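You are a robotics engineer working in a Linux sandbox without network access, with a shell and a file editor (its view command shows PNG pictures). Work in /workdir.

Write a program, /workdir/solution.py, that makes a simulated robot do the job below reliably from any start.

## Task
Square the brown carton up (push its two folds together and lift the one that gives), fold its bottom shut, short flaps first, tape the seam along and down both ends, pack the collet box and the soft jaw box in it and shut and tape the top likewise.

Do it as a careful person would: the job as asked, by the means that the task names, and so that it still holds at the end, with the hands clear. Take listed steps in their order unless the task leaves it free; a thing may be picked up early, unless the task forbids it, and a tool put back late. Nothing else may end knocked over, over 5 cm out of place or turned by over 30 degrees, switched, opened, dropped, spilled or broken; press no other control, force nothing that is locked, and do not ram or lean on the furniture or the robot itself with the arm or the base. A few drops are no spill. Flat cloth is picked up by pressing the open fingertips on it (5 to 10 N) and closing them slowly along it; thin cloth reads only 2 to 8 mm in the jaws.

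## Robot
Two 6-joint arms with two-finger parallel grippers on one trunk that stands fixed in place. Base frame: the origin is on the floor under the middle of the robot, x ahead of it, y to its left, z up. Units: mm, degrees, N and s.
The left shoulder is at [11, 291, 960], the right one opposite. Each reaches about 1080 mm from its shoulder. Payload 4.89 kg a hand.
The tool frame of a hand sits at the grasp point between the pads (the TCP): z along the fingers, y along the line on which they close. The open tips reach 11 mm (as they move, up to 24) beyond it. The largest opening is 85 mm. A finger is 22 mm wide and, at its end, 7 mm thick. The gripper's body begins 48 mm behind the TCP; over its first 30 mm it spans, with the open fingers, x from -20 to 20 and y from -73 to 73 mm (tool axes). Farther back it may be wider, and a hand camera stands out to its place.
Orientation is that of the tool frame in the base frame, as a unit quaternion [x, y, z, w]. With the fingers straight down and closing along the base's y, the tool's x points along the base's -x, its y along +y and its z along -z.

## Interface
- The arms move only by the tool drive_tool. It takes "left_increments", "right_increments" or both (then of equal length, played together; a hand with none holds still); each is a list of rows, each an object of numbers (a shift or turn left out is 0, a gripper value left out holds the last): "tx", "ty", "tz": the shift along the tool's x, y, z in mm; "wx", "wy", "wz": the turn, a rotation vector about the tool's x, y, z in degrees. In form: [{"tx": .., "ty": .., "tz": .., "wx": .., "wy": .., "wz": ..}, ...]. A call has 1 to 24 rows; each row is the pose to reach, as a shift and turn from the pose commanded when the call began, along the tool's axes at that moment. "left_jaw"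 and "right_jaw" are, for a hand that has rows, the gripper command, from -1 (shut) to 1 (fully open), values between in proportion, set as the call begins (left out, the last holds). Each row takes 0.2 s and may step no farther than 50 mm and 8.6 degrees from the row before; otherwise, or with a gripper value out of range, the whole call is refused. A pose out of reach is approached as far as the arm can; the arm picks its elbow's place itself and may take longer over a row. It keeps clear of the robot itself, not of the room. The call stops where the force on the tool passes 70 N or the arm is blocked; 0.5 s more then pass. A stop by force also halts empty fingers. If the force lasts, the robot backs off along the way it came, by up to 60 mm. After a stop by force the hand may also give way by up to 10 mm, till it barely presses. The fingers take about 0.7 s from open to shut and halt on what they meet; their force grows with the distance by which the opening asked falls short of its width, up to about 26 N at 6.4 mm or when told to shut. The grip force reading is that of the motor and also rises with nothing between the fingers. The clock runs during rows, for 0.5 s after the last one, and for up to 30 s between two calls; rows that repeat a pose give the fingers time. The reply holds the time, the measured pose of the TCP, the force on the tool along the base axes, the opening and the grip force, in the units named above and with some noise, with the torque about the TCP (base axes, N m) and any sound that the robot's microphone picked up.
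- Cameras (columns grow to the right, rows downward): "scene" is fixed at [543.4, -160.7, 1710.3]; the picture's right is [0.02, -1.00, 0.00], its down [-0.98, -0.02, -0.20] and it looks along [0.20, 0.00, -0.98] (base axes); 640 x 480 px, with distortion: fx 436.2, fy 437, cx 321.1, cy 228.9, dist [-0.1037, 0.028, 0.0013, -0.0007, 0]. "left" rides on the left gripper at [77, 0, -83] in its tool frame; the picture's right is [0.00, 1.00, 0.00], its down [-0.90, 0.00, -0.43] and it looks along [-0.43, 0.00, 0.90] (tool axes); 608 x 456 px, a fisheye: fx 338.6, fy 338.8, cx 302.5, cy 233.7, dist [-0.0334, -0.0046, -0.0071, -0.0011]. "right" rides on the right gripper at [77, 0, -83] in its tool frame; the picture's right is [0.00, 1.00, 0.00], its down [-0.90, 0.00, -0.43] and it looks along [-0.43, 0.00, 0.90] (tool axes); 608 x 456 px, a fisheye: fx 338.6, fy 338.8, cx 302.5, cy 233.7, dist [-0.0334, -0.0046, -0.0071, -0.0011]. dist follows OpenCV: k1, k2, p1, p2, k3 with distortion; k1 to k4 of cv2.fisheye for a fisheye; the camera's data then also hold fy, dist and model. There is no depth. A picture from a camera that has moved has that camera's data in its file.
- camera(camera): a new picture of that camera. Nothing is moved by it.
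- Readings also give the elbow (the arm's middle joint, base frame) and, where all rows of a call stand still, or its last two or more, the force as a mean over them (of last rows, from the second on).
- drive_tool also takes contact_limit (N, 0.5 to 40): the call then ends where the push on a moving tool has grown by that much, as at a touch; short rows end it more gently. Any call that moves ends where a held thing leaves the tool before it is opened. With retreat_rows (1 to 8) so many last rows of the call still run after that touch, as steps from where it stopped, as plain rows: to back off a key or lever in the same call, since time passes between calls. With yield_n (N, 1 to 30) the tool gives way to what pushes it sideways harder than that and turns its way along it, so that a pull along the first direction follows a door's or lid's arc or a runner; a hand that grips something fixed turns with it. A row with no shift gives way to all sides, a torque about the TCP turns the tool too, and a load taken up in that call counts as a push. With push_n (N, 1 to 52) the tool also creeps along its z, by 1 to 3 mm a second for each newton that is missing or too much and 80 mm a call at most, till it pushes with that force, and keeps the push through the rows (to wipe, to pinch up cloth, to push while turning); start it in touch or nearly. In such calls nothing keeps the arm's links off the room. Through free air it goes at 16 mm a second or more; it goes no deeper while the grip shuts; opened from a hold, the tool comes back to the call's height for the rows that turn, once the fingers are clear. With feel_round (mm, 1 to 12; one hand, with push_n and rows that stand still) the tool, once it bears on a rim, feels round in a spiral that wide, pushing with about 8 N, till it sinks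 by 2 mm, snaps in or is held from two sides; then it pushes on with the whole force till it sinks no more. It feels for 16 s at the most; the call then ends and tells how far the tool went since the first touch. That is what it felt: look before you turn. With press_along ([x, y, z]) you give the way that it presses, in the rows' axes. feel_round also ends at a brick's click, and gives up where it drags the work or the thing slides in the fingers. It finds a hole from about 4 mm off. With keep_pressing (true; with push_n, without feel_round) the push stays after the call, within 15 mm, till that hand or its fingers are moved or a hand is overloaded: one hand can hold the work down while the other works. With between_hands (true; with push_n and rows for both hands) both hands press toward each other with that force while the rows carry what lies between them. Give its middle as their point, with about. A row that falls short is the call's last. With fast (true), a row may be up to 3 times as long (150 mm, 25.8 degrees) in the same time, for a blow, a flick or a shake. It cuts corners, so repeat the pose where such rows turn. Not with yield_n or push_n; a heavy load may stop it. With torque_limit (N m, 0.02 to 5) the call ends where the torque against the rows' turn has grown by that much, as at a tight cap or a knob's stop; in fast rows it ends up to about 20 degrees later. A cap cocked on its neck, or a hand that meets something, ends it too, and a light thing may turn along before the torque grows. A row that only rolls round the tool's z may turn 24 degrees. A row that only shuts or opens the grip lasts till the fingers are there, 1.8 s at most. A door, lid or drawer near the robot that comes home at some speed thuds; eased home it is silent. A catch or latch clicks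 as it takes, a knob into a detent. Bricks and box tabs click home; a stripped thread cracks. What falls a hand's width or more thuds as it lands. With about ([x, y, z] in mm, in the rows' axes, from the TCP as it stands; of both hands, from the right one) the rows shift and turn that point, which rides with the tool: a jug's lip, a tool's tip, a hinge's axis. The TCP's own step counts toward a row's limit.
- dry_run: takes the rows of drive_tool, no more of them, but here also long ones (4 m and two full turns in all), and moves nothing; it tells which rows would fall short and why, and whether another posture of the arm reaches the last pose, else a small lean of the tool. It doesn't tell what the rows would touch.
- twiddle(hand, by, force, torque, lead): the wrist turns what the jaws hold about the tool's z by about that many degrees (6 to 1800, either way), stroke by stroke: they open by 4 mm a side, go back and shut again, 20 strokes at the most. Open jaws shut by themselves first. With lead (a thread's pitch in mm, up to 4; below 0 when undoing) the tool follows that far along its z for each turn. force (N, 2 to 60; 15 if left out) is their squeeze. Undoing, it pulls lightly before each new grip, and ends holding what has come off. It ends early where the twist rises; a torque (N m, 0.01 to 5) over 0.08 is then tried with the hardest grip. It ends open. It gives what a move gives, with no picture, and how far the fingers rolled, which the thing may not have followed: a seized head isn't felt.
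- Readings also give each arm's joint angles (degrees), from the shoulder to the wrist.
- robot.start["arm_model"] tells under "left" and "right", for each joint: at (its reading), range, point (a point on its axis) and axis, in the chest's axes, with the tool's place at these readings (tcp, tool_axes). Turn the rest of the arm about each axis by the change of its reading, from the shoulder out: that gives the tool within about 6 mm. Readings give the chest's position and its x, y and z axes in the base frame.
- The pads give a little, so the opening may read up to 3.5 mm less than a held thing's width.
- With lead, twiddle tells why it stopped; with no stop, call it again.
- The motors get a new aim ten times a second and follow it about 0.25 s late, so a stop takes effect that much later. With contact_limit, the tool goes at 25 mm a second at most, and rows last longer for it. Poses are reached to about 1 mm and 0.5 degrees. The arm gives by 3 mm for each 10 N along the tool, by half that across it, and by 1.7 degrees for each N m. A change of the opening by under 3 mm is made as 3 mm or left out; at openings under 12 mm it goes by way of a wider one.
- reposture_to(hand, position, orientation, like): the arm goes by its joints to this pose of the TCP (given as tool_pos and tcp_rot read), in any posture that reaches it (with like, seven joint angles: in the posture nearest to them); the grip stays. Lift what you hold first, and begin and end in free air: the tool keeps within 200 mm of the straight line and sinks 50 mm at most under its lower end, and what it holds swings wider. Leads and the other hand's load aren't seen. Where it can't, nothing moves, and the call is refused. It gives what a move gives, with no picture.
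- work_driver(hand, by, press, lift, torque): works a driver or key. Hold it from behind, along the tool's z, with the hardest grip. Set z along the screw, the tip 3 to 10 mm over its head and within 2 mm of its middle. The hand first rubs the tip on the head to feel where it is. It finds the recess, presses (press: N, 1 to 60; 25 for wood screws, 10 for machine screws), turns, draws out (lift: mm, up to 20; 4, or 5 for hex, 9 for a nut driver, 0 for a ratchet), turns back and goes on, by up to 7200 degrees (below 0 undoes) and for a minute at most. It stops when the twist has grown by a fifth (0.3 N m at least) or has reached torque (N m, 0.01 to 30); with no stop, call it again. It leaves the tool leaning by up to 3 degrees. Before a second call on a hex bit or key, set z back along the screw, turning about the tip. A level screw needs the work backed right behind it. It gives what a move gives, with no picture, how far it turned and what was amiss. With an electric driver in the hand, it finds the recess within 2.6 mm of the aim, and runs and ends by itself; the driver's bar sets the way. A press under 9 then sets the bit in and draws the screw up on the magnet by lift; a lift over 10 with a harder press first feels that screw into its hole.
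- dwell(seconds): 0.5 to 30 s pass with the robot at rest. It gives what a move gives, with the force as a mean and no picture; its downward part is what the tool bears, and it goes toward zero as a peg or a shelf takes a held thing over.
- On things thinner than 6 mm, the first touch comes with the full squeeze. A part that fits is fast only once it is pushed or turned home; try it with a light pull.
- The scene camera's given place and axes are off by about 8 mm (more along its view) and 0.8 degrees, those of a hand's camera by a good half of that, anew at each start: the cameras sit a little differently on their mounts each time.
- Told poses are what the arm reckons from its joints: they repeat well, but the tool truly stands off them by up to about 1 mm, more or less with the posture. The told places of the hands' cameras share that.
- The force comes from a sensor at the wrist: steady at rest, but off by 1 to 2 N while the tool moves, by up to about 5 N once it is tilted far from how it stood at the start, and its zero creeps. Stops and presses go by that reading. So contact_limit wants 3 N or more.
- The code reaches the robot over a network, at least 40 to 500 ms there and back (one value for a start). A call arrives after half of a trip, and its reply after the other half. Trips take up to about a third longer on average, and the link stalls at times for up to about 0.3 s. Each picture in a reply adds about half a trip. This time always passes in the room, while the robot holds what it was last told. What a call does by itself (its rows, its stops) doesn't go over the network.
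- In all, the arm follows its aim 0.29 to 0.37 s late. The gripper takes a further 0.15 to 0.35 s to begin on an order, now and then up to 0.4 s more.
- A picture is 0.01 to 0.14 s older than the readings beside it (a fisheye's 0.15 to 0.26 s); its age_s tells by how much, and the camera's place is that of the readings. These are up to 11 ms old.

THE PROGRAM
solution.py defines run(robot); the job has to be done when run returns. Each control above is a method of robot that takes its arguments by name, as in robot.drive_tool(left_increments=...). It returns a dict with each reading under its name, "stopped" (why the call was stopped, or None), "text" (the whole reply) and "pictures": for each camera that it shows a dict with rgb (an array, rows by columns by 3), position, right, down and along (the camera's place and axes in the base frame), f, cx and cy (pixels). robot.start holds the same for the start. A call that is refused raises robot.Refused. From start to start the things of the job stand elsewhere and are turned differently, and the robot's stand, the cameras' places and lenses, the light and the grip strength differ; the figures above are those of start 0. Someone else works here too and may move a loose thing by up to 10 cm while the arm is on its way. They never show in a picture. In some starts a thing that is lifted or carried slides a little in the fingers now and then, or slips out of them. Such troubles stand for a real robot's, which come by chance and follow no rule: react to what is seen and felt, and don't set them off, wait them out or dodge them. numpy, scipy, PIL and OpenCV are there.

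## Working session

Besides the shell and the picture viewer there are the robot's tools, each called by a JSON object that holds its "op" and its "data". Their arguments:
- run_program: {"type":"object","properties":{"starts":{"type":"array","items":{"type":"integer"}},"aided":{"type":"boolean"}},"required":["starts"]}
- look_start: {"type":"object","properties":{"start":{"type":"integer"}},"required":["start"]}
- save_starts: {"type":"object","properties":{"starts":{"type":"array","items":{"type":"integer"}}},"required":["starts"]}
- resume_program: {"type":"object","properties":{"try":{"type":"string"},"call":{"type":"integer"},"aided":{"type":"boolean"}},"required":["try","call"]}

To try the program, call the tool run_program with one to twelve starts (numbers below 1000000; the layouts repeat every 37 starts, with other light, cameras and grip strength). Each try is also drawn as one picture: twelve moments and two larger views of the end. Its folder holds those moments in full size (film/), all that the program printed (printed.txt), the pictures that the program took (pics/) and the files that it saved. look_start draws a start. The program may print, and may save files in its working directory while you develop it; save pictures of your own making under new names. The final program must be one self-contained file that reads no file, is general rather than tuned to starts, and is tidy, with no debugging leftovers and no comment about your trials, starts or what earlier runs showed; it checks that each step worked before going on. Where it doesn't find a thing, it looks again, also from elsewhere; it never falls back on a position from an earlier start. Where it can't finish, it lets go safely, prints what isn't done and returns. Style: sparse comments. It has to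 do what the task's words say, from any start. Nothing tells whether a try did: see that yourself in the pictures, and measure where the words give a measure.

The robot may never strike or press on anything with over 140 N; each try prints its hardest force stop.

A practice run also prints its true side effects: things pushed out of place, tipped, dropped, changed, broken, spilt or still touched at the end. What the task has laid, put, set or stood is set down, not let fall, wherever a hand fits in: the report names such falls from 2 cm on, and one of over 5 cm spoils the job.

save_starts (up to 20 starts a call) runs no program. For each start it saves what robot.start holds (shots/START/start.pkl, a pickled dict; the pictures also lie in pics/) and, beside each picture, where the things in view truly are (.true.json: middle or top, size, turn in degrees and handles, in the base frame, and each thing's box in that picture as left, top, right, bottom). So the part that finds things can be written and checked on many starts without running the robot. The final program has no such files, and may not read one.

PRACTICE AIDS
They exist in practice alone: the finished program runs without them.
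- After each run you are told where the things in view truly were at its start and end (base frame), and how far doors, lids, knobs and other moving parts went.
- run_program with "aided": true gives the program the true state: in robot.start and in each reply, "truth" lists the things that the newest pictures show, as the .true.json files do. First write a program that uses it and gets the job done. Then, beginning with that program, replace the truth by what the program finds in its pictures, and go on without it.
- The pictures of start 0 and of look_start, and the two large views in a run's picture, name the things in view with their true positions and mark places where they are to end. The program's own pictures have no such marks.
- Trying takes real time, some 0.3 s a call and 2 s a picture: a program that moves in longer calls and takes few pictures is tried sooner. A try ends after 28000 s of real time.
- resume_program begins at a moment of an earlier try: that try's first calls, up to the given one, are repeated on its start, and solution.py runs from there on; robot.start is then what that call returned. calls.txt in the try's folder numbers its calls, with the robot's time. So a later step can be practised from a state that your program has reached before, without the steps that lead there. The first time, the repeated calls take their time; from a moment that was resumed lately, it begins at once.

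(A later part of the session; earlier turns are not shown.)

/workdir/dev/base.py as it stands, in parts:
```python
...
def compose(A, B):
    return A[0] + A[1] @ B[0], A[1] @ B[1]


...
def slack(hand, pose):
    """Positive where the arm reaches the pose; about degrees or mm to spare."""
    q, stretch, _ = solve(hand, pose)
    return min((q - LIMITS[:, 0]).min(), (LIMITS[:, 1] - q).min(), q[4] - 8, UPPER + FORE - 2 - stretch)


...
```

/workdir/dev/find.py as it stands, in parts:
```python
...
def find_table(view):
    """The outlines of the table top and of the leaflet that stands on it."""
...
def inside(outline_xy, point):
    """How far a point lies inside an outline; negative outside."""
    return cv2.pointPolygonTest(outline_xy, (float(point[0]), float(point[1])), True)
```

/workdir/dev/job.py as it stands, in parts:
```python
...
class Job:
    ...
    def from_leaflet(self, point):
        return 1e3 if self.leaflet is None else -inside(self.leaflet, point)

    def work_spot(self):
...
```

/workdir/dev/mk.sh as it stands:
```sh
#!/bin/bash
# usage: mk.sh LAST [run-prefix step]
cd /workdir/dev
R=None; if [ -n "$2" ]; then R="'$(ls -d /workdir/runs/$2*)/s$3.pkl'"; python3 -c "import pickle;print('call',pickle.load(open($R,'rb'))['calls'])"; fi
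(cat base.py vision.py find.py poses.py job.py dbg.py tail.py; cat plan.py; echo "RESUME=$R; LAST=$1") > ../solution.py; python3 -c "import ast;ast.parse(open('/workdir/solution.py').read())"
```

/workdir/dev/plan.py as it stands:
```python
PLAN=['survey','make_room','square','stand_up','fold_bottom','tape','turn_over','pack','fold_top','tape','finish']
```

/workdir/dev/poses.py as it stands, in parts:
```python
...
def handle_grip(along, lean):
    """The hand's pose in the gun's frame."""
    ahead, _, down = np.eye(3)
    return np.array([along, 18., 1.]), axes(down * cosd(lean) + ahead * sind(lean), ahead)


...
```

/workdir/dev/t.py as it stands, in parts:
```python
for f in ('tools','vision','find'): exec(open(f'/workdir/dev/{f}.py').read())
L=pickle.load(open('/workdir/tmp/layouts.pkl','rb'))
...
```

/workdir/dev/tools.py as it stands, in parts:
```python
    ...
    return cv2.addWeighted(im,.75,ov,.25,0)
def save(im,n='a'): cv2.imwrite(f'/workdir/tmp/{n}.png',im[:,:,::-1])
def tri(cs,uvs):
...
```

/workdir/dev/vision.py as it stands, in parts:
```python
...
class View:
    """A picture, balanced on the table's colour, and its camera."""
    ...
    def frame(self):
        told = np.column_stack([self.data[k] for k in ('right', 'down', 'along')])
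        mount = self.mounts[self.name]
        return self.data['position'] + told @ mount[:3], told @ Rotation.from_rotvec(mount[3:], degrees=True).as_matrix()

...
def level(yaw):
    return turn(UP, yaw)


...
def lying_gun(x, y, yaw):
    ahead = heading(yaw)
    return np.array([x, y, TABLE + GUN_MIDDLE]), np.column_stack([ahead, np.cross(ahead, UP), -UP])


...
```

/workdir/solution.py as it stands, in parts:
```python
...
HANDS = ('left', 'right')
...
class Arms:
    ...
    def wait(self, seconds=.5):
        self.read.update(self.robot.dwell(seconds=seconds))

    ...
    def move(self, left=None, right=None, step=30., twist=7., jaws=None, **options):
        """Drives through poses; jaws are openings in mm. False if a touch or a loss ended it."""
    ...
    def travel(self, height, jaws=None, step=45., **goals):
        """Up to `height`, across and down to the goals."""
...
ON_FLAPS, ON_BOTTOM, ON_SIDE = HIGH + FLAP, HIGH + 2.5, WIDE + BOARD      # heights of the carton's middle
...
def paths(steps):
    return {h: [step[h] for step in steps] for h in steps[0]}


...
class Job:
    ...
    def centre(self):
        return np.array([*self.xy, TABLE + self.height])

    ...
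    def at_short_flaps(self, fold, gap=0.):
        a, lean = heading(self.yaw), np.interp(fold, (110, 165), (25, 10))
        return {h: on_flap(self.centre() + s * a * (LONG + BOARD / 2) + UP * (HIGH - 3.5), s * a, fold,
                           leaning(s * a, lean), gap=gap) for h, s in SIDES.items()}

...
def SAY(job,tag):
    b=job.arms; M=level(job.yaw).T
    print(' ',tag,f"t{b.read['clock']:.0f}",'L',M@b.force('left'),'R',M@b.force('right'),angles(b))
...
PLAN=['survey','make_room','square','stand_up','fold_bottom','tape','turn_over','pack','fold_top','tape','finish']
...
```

```bash
cd /workdir/dev; cat > x1.py <<'E'
def xp(self):
    arms=self.arms
    arms.travel(self.centre()[2] + ON_FLAPS + 45, jaws={h: 0 for h in HANDS}, **self.at_short_flaps(0, 25))
    f0=0
    for hold in (0,4,10,25):
        arms.move(step=9, **paths([self.at_short_flaps(fold) for fold in range(f0, 131, 10)]))
        SAY(self,'in')
        if hold: arms.wait(hold); SAY(self,f'held {hold}')
        arms.move(step=15, **paths([self.at_short_flaps(fold) for fold in range(110, 49, -20)]))
        arms.wait(1); SAY(self,'rel'); f0=60
Job.xp=xp
PLAN[4]='xp'
E
cat > mkx.sh <<'E'
#!/bin/bash
# usage: mkx.sh xfile LAST run step
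cd /workdir/dev; ./mk.sh $2 $3 $4; cat $1 >> ../solution.py
E
chmod +x mkx.sh; ./mkx.sh x1.py 5 027 4
```

```text
call 136
```

{"op": "resume_program", "data": {"try": "027_start21", "call": 136, "aided": true}}

```text
start 21: the program ran to its end; ended at 354 s after 16 calls; force stops 0; side effects: none; picture: runs/028_start21/film.png
truly, at the start (base frame, mm): brown carton middle [736.0, -145.0, 742.0], turned -18.0 degrees; collet box middle [632.0, 62.0, 758.0], turned 97.0 degrees; brown carton inside top [723.0, -188.0, 813.0], turned -18.0 degrees; soft jaw box middle [789.0, 63.0, 760.0], turned 143.0 degrees; brown carton left top flap middle [733.0, -58.0, 748.0], turned to 0.0 degrees (shut 90.0, open 0.0); brown carton left bottom flap middle [683.0, -215.0, 748.0], turned to 0.0 degrees (shut 90.0, open 0.0); brown carton front top flap middle [763.0, -63.0, 742.0], turned to 0.0 degrees (shut 90.0, open 0.0); brown carton front bottom flap middle [710.0, -228.0, 742.0], turned to 0.0 degrees (shut 90.0, open 0.0); brown carton left wall middle [708.0, -136.0, 748.0], turned to 2.0 degrees (shut 90.0, open 0.0); leaflet middle [1026.0, 110.0, 873.0], turned -34.0 degrees; brown carton back bottom flap middle [843.0, -270.0, 751.0], turned to 0.0 degrees (shut 90.0, open 0.0); brown carton back top flap middle [896.0, -106.0, 751.0], turned to 0.0 degrees (shut 90.0, open 0.0); brown carton back wall middle [870.0, -188.0, 751.0], turned to 178.0 degrees (shut 90.0, open 0.0)
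truly, at the end (base frame, mm): brown carton middle [616.0, -104.0, 861.0], turned -45.0 degrees; collet box middle [623.0, 247.0, 758.0], turned -135.0 degrees; brown carton inside top [666.0, -53.0, 906.0], turned -45.0 degrees; soft jaw box middle [740.0, 321.0, 760.0], turned -135.0 degrees; brown carton left bottom flap middle [620.0, -9.0, 917.0], turned to 75.7 degrees (shut 90.0, open 0.0); brown carton right bottom flap middle [717.0, -102.0, 913.0], turned to 81.9 degrees (shut 90.0, open 0.0); brown carton front bottom flap middle [615.0, -105.0, 948.0], turned to -0.7 degrees (shut 90.0, open 0.0); brown carton back bottom flap middle [722.0, -7.0, 948.0], turned to -0.4 degrees (shut 90.0, open 0.0); brown carton right wall middle [741.0, -128.0, 861.0], turned to 87.2 degrees (shut 90.0, open 0.0); brown carton left wall middle [597.0, 16.0, 861.0], turned to 87.2 degrees (shut 90.0, open 0.0); brown carton back wall middle [722.0, -7.0, 861.0], turned to 92.8 degrees (shut 90.0, open 0.0); brown carton right top flap middle [741.0, -128.0, 779.0], turned to -0.0 degrees (shut 90.0, open 0.0); brown carton left top flap middle [597.0, 16.0, 779.0], turned to 0.0 degrees (shut 90.0, open 0.0); brown carton front top flap middle [616.0, -104.0, 775.0], turned to 0.5 degrees (shut 90.0, open 0.0); brown carton back top flap middle [722.0, -7.0, 775.0], turned to 0.1 degrees (shut 90.0, open 0.0); leaflet middle [1027.0, 114.0, 873.0], turned -35.0 degrees
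truly, parts that move: brown carton left top flap turns from 90 (shut) to 0 (open) degrees: 0 at the start, 0 to 0 on the way, 0 at the end; brown carton left bottom flap turns from 90 (shut) to 0 (open) degrees: 0 at the start, 0 to 125.9 on the way, 75.7 at the end; brown carton front top flap turns from 90 (shut) to 0 (open) degrees: 0 at the start, 0 to 0.6 on the way, 0.5 at the end; brown carton front bottom flap turns from 90 (shut) to 0 (open) degrees: 0 at the start, -0.8 to 0.2 on the way, -0.7 at the end; brown carton left wall turns from 90 (shut) to 0 (open) degrees: 2 at the start, 2 to 135 on the way, 87.2 at the end; brown carton back bottom flap turns from 90 (shut) to 0 (open) degrees: 0 at the start, -0.4 to 0 on the way, -0.4 at the end; brown carton back top flap turns from 90 (shut) to 0 (open) degrees: 0 at the start, -0.2 to 0.3 on the way, 0.1 at the end; brown carton back wall turns from 90 (shut) to 0 (open) degrees: 178 at the start, 45 to 178 on the way, 92.8 at the end
== 4 xp call 136
  in t290 L [-0.  -0.4  4.8] R [-1.3 -0.1  5.6] lbf=125 lw=87 rbf=137 c=[613, -103, 861] y=-45 t=90
  rel t294 L [-0.7  0.1  1.1] R [ 0.6 -1.1  1.7] lbf=63 lw=87 rbf=70 c=[613, -103, 861] y=-45 t=90
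  in t296 L [0.4 0.1 3.9] R [-0.9 -0.6  5.1] lbf=125 lw=87 rbf=136 c=[615, -104, 861] y=-45 t=90
  held 4 t301 L [0.2 0.4 3.9] R [-1.3 -0.7  5.1] lbf=126 lw=87 rbf=136 c=[615, -104, 861] y=-45 t=90
  rel t305 L [-0.6  0.1  1.1] R [ 0.3 -1.3  1.6] lbf=74 lw=87 rbf=80 c=[615, -104, 861] y=-45 t=90
  in t307 L [ 0.5 -0.8  4. ] R [-0.8 -0.4  4.8] lbf=126 lw=87 rbf=136 c=[615, -104, 861] y=-45 t=90
  held 10 t318 L [ 0.7 -1.   3.5] R [-0.6 -0.6  4.8] lbf=126 lw=87 rbf=136 c=[615, -104, 861] y=-45 t=90
  rel t322 L [-1.   0.3  1.4] R [ 0.4 -1.5  1.8] lbf=76 lw=87 rbf=82 c=[615, -104, 861] y=-45 t=90
  in t324 L [-0.1  0.   3.5] R [-0.8 -0.4  4.1] lbf=126 lw=87 rbf=135 c=[615, -104, 861] y=-45 t=90
  held 25 t350 L [ 0.3 -0.3  3.2] R [-1.2 -1.1  3.6] lbf=126 lw=87 rbf=135 c=[616, -104, 861] y=-45 t=90
  rel t354 L [-0.4  0.   1.2] R [ 0.6 -1.   1.9] lbf=76 lw=87 rbf=82 c=[616, -104, 861] y=-45 t=90
== end call 152
```

```bash
cd /workdir
cd dev; cat > off.py <<'E'
import pickle,glob,os,sys,json
for f in ('base.py','vision.py','find.py','poses.py','job.py','dbg.py','body.py'): exec(open('/workdir/dev/'+f).read())
def LOG(*a): pass
def SAY(*a): pass
def load(path):
    c=json.load(open(path.replace('.png','.json'))); c['rgb']=cv2.imread(path)[:,:,::-1].copy(); c['position']=np.array(c['position']); return c
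def save(im,n='a'): cv2.imwrite(f'/workdir/tmp/{n}.png',im[:,:,::-1])
E
python3 - <<'E'
exec(open('/workdir/dev/off.py').read())
L=pickle.load(open('/workdir/tmp/layouts.pkl','rb')); print(type(L),len(L)); 
k=list(L)[0] if isinstance(L,dict) else 0
print({a:(b if not hasattr(b,'shape') or b.size<8 else b.shape) for a,b in L[k].items()} if isinstance(L[k],dict) else L[k])
E
ls /workdir/shots | wc -l; ls /workdir/shots/4 /workdir/shots/4/*; cat /workdir/shots/4/pics/*scene.true.json | head -c 1500
```

```text
<class 'dict'> 37
{'brown carton': ([745.0, -153.0, 742.0], -17.0), 'collet box': ([561.0, -58.0, 758.0], -160.0), 'soft jaw box': ([651.0, 144.0, 760.0], 19.0), 'hands': ([553.2, 90.5, 973.6], [614.2, -402.7, 1001.9]), 'gun': array([ 992.4, -355.6,   49. ])}
37
/workdir/shots/4/start.pkl

/workdir/shots/4:
pics
start.pkl

/workdir/shots/4/pics:
000_left.json
000_left.png
000_left.true.json
000_right.json
000_right.png
000_right.true.json
000_scene.json
000_scene.png
000_scene.true.json
{"time_s": 0.0, "things": [{"name": "brown carton", "centre": [682.0, -95.0, 742.0], "size": [200.0, 101.0, 4.0], "yaw": -45.0, "tilt": 0, "foot_top_z": [740.0, 743.0]}, {"name": "collet box", "centre": [539.0, -20.0, 758.0], "size": [105.0, 48.0, 36.0], "yaw": -142.0, "tilt": 0, "foot_top_z": [740.0, 776.0], "box": [236, 256, 276, 313]}, {"name": "brown carton inside", "top": [651.0, -127.0, 813.0], "size": [188.0, 128.0], "yaw": -45.0}, {"name": "soft jaw box", "centre": [639.0, 161.0, 760.0], "size": [90.0, 55.0, 40.0], "yaw": -160.0, "tilt": 0, "foot_top_z": [740.0, 780.0], "box": [176, 197, 206, 242]}, {"name": "brown carton back bottom flap", "centre": [720.0, -255.0, 751.0], "handles": [[724.0, -298.0, 751.0]], "moves": "turns", "axis": [0.71, -0.71, 0.0], "pivot": [745.0, -230.0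, 751.0], "now": 0.0, "shut_open": [90.0, 0.0], "box": [336, 198, 428, 268]}, {"name": "brown carton back wall", "centre": [781.0, -194.0, 751.0], "moves": "turns", "axis": [-0.71, -0.71, 0.0], "pivot": [852.0, -265.0, 749.0], "now": 178.0, "shut_open": [90.0, 0.0], "box": [312, 161, 412, 242]}, {"name": "brown carton front bottom flap", "centre": [621.0, -157.0, 742.0], "handles": [[579.0, -153.0, 742.0]], "moves": "turns", "axis": [-0.71, 0.71, 0.0], "pivot": [647.0, -131.0, 742.0], "now": 0.0, "shut_open": [90.0, 0.0], "box": [296, 242, 374, 301]}, {"name": "red tape gun", "centre": [969.0, -341.0, 769.0], "size": [307.0, 125.0, 58.0], "yaw": 55.0, "tilt": 0, "foot_top_z": [740.0, 798.0], "h
```

```bash
cd /workdir/dev; python3 - <<'E'
exec(open('off.py').read())
L=pickle.load(open('/workdir/tmp/layouts.pkl','rb'))
out={}
for s in sorted(L):
    j=Job.__new__(Job); j.mounts={c:np.zeros(6) for c in ('scene',)+HANDS}
    view=View('scene',load(f'/workdir/shots/{s}/pics/000_scene.png'),j.mounts)
    j.table,j.leaflet=find_table(view); j.gun=L[s]['gun']; j.spot=j.work_spot()
    out[s]=dict(table=j.table,leaflet=j.leaflet,gun=j.gun,spot=j.spot,lay=L[s])
    M=level(-45)[:2,:2].T
    sl=slack('right',compose(lying_gun(*j.gun),handle_grip(-43,25)))
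    best=[max(slack('right',compose(lying_gun(*j.gun),handle_grip(x,b))) for b in (25,35,45,55)) for x in (-43,-90,-130)]
    print(s,j.spot.round(),'gun',j.gun.round(),'rel',(M@(j.gun[:2]-j.spot)).round(),'edge %.0f'%inside(j.table,j.gun),'leaf %.0f %.0f'%(j.from_leaflet(j.spot),j.from_leaflet(j.gun)),'slack %.0f'%sl,np.round(best))
pickle.dump(out,open('/workdir/tmp/lay2.pkl','wb'))
E
```

```text
0 [669. -61.] gun [ 992. -356.   49.] rel [437.  21.] edge 218 leaf 240 282 slack 46 [46. 50. 53.]
1 [637. -93.] gun [1077. -381.   50.] rel [515. 107.] edge 124 leaf 243 259 slack -19 [18. 34. 39.]
2 [658.  27.] gun [ 982. -185.   72.] rel [379.  79.] edge 121 leaf 332 251 slack 25 [38. 41. 45.]
3 [690. -40.] gun [1044. -442.   47.] rel [535. -34.] edge 185 leaf 261 219 slack 14 [37. 42. 45.]Traceback (most recent call last):
  File "<stdin>", line 7, in <module>
KeyError: 'gun'
```

View /workdir/runs/028_start21/film.png

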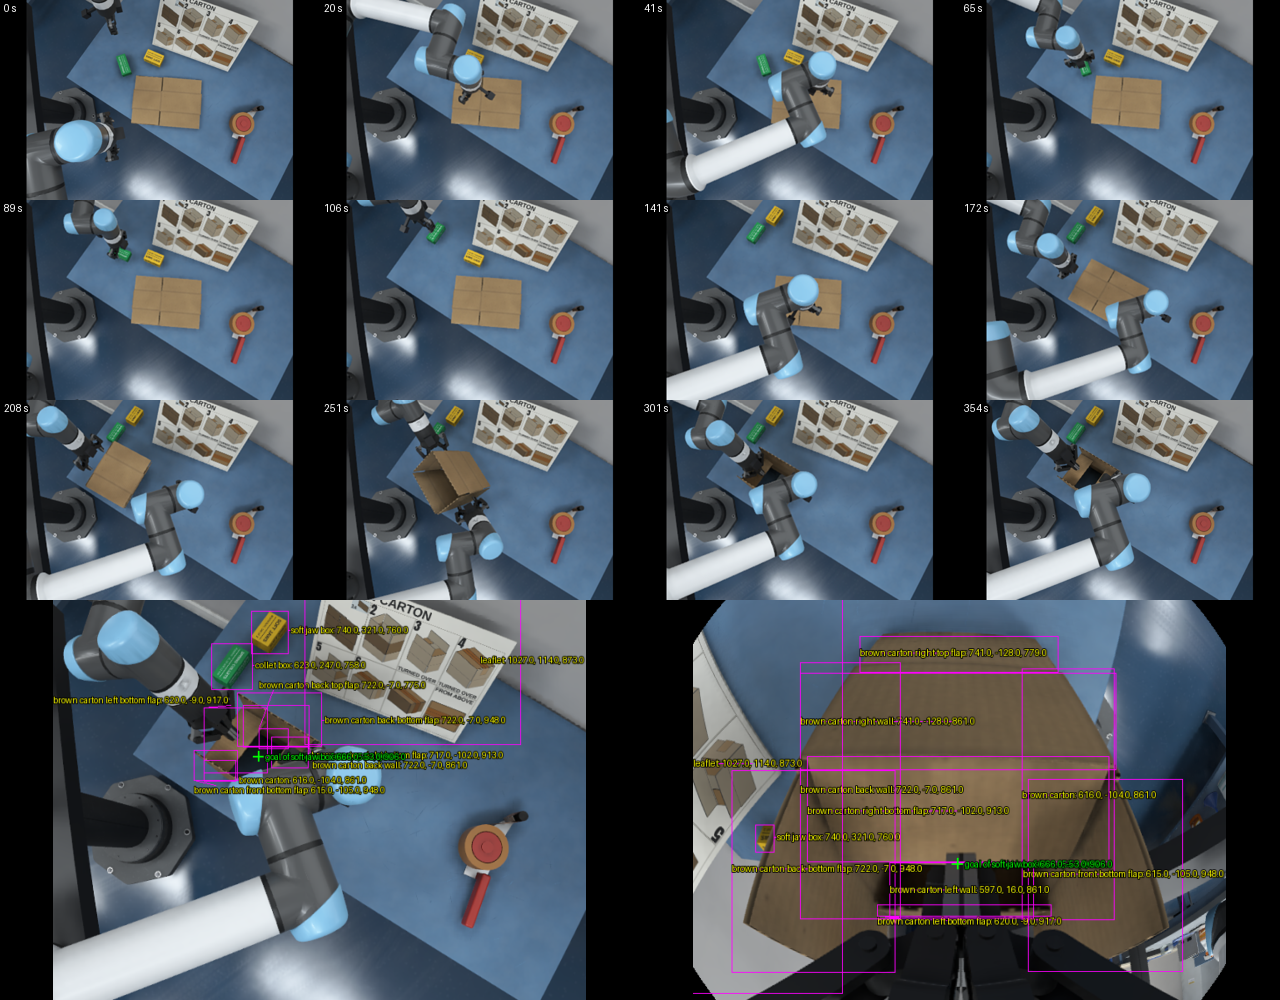

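```bash
cd /workdir/dev; python3 - <<'E'
exec(open('off.py').read())
L=pickle.load(open('/workdir/tmp/layouts.pkl','rb'))
out={}
for s in sorted(L):
    j=Job.__new__(Job); j.mounts={c:np.zeros(6) for c in ('scene',)+HANDS}
    view=View('scene',load(f'/workdir/shots/{s}/pics/000_scene.png'),j.mounts)
    j.table,j.leaflet=find_table(view); j.gun=L[s].get('gun')
    if j.gun is None:
        for f in glob.glob(f'/workdir/shots/{s}/pics/*.true.json')+glob.glob(f'/workdir/runs/*_start{s}/*/*.true.json'):
            for t in json.load(open(f))['things']:
                if 'gun' in t['name']: j.gun=np.array([*t['centre'][:2],t['yaw']])
    if j.gun is None: print(s,'no gun'); continue
    j.spot=j.work_spot()
    out[s]=dict(table=j.table,leaflet=j.leaflet,gun=j.gun,spot=j.spot,lay=L[s])
    M=level(-45)[:2,:2].T
    sl=slack('right',compose(lying_gun(*j.gun),handle_grip(-43,25)))
    best=[max(slack('right',compose(lying_gun(*j.gun),handle_grip(x,b))) for b in (25,35,45,55)) for x in (-43,-90,-130)]
    print(s,j.spot.round(),'gun',j.gun.round(),'rel',(M@(j.gun[:2]-j.spot)).round(),'edge %.0f'%inside(j.table,j.gun),'leaf %.0f %.0f'%(j.from_leaflet(j.spot),j.from_leaflet(j.gun)),'slack %.0f'%sl,np.round(best))
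pickle.dump(out,open('/workdir/tmp/lay2.pkl','wb'))
E
```

```text
0 [669. -61.] gun [ 992. -356.   49.] rel [437.  21.] edge 218 leaf 240 282 slack 46 [46. 50. 53.]
1 [637. -93.] gun [1077. -381.   50.] rel [515. 107.] edge 124 leaf 243 259 slack -19 [18. 34. 39.]
2 [658.  27.] gun [ 982. -185.   72.] rel [379.  79.] edge 121 leaf 332 251 slack 25 [38. 41. 45.]
3 [690. -40.] gun [1044. -442.   47.] rel [535. -34.] edge 185 leaf 261 219 slack 14 [37. 42. 45.]
4 [662. -68.] gun [ 969. -341.   55.] rel [410.  24.] edge 88 leaf 239 234 slack 48 [48. 52. 54.]Traceback (most recent call last):
  File "<stdin>", line 18, in <module>
AttributeError: 'tuple' object has no attribute 'round'. Did you mean: 'count'?
```

```bash
cd /workdir/dev; python3 - <<'E'
exec(open('off.py').read())
L=pickle.load(open('/workdir/tmp/layouts.pkl','rb'))
out={}
for s in sorted(L):
    j=Job.__new__(Job); j.mounts={c:np.zeros(6) for c in ('scene',)+HANDS}
    view=View('scene',load(f'/workdir/shots/{s}/pics/000_scene.png'),j.mounts)
    j.table,j.leaflet=find_table(view); j.gun=L[s].get('gun')
    if j.gun is None:
        for f in glob.glob(f'/workdir/shots/{s}/pics/*.true.json')+glob.glob(f'/workdir/runs/*_start{s}/*/*.true.json'):
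            for t in json.load(open(f))['things']:
                if 'gun' in t['name']: j.gun=np.array([*t['centre'][:2],t['yaw']])
    if j.gun is None: print(s,'no gun'); continue
    j.gun=np.array(j.gun,float); j.spot=j.work_spot()
    out[s]=dict(table=j.table,leaflet=j.leaflet,gun=j.gun,spot=j.spot,lay=L[s])
    M=level(-45)[:2,:2].T
    sl=slack('right',compose(lying_gun(*j.gun),handle_grip(-43,25)))
    best=[max(slack('right',compose(lying_gun(*j.gun),handle_grip(x,b))) for b in (25,35,45,55)) for x in (-43,-90,-130)]
    print(s,j.spot.round(),'gun',j.gun.round(),'rel',(M@(j.gun[:2]-j.spot)).round(),'edge %.0f'%inside(j.table,j.gun),'leaf %.0f %.0f'%(j.from_leaflet(j.spot),j.from_leaflet(j.gun)),'slack %.0f'%sl,np.round(best))
pickle.dump(out,open('/workdir/tmp/lay2.pkl','wb'))
E
```

```text
0 [669. -61.] gun [ 992. -356.   49.] rel [437.  21.] edge 218 leaf 240 282 slack 46 [46. 50. 53.]
1 [637. -93.] gun [1077. -381.   50.] rel [515. 107.] edge 124 leaf 243 259 slack -19 [18. 34. 39.]
2 [658.  27.] gun [ 982. -185.   72.] rel [379.  79.] edge 121 leaf 332 251 slack 25 [38. 41. 45.]
3 [690. -40.] gun [1044. -442.   47.] rel [535. -34.] edge 185 leaf 261 219 slack 14 [37. 42. 45.]
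4 [662. -68.] gun [ 969. -341.   55.] rel [410.  24.] edge 88 leaf 239 234 slack 48 [48. 52. 54.]
5 [690. -40.] gun [1064. -456.   47.] rel [559. -30.] edge 13 leaf 250 365 slack -8 [28. 37. 41.]
6 no gun
7 [648. -82.] gun [1004. -383.   54.] rel [465.  40.] edge 224 leaf 239 219 slack 37 [43. 46. 49.]
8 [679. -51.] gun [ 971. -345.   62.] rel [415.  -2.] edge 203 leaf 241 271 slack 45 [46. 49. 51.]
9 [715. -15.] gun [1011. -280.   58.] rel [397.  23.] edge 111 leaf 255 249 slack 32 [40. 45. 48.]
10 [683. -47.] gun [1140. -374.   34.] rel [554.  92.] edge 245 leaf 241 305 slack -52 [-7. 29. 37.]
11 [711. -19.] gun [1045. -271.   54.] rel [414.  58.] edge 199 leaf 277 239 slack 8 [35. 41. 45.]
12 no gun
13 [690. -40.] gun [1073. -374.   71.] rel [507.  35.] edge 203 leaf 290 227 slack -63 [-45. -39. -36.]
14 [690. -40.] gun [1075. -278.   39.] rel [440. 104.] edge 267 leaf 287 250 slack 6 [33. 38. 41.]
15 [662. -12.] gun [ 974. -245.   73.] rel [386.  56.] edge 249 leaf 269 245 slack 32 [37. 42. 45.]
16 [704. -26.] gun [1110. -343.   40.] rel [511.  63.] edge 217 leaf 295 266 slack -30 [13. 35. 41.]
17 [704. -12.] gun [1007. -238.   54.] rel [374.  55.] edge 208 leaf 277 246 slack 37 [42. 47. 50.]
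18 [619. -82.] gun [1118. -364.   35.] rel [552. 153.] edge 125 leaf 240 157 slack -31 [14. 35. 41.]
19 [633. -97.] gun [ 953. -328.   67.] rel [390.  62.] edge -9 leaf 243 197 slack 47 [47. 49. 51.]
20 [651. -79.] gun [1001. -368.   55.] rel [452.  43.] edge 201 leaf 241 233 slack 38 [43. 47. 49.]
21 [676. -54.] gun [1115. -397.   53.] rel [553.  68.] edge 230 leaf 240 315 slack -65 [-31.  -9.   9.]
22 [690. -40.] gun [1036. -296.   60.] rel [426.  64.] edge 245 leaf 303 220 slack 5 [32. 39. 43.]
23 [676. -68.] gun [1089. -234.   45.] rel [410. 175.] edge 246 leaf 199 195 slack -21 [22. 37. 42.]
24 [697. -33.] gun [1110. -342.   54.] rel [511.  73.] edge 229 leaf 277 231 slack -59 [-24.   0.  19.]
25 [665. -65.] gun [1040. -417.   54.] rel [514.  16.] edge 165 leaf 243 246 slack 7 [32. 38. 43.]
26 [637. -93.] gun [1008. -455.   54.] rel [518.   7.] edge 199 leaf 241 255 slack 31 [38. 44. 46.]
27 [704. -26.] gun [1097. -246.   57.] rel [433. 122.] edge 241 leaf 237 186 slack -52 [-15.  11.  30.]
28 [690. -40.] gun [1020. -360.   64.] rel [460.   7.] edge 226 leaf 259 223 slack 7 [29. 36. 37.]
29 [701. -29.] gun [1048. -283.   33.] rel [425.  66.] edge 218 leaf 282 214 slack 32 [32. 34. 36.]
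30 [683. -47.] gun [1059. -353.   50.] rel [483.  49.] edge 264 leaf 240 302 slack 2 [32. 39. 44.]
31 [651. -51.] gun [1056. -505.   72.] rel [608. -35.] edge 147 leaf 241 235 slack -72 [-70. -70. -70.]
32 [683. -47.] gun [1137. -363.   37.] rel [545.  98.] edge 233 leaf 244 253 slack -53 [-9. 26. 37.]
33 [679. -51.] gun [1084. -348.   35.] rel [497.  76.] edge 247 leaf 242 253 slack 5 [33. 38. 41.]
34 [690. -40.] gun [1087. -386.   28.] rel [525.  35.] edge 216 leaf 256 272 slack 11 [30. 34. 35.]
35 [690. -40.] gun [1042. -342.   54.] rel [463.  35.] edge 201 leaf 269 248 slack 10 [35. 40. 44.]
36 [743.  13.] gun [1104. -263.   74.] rel [450.  60.] edge 208 leaf 241 256 slack -99 [-77. -69. -63.]
```

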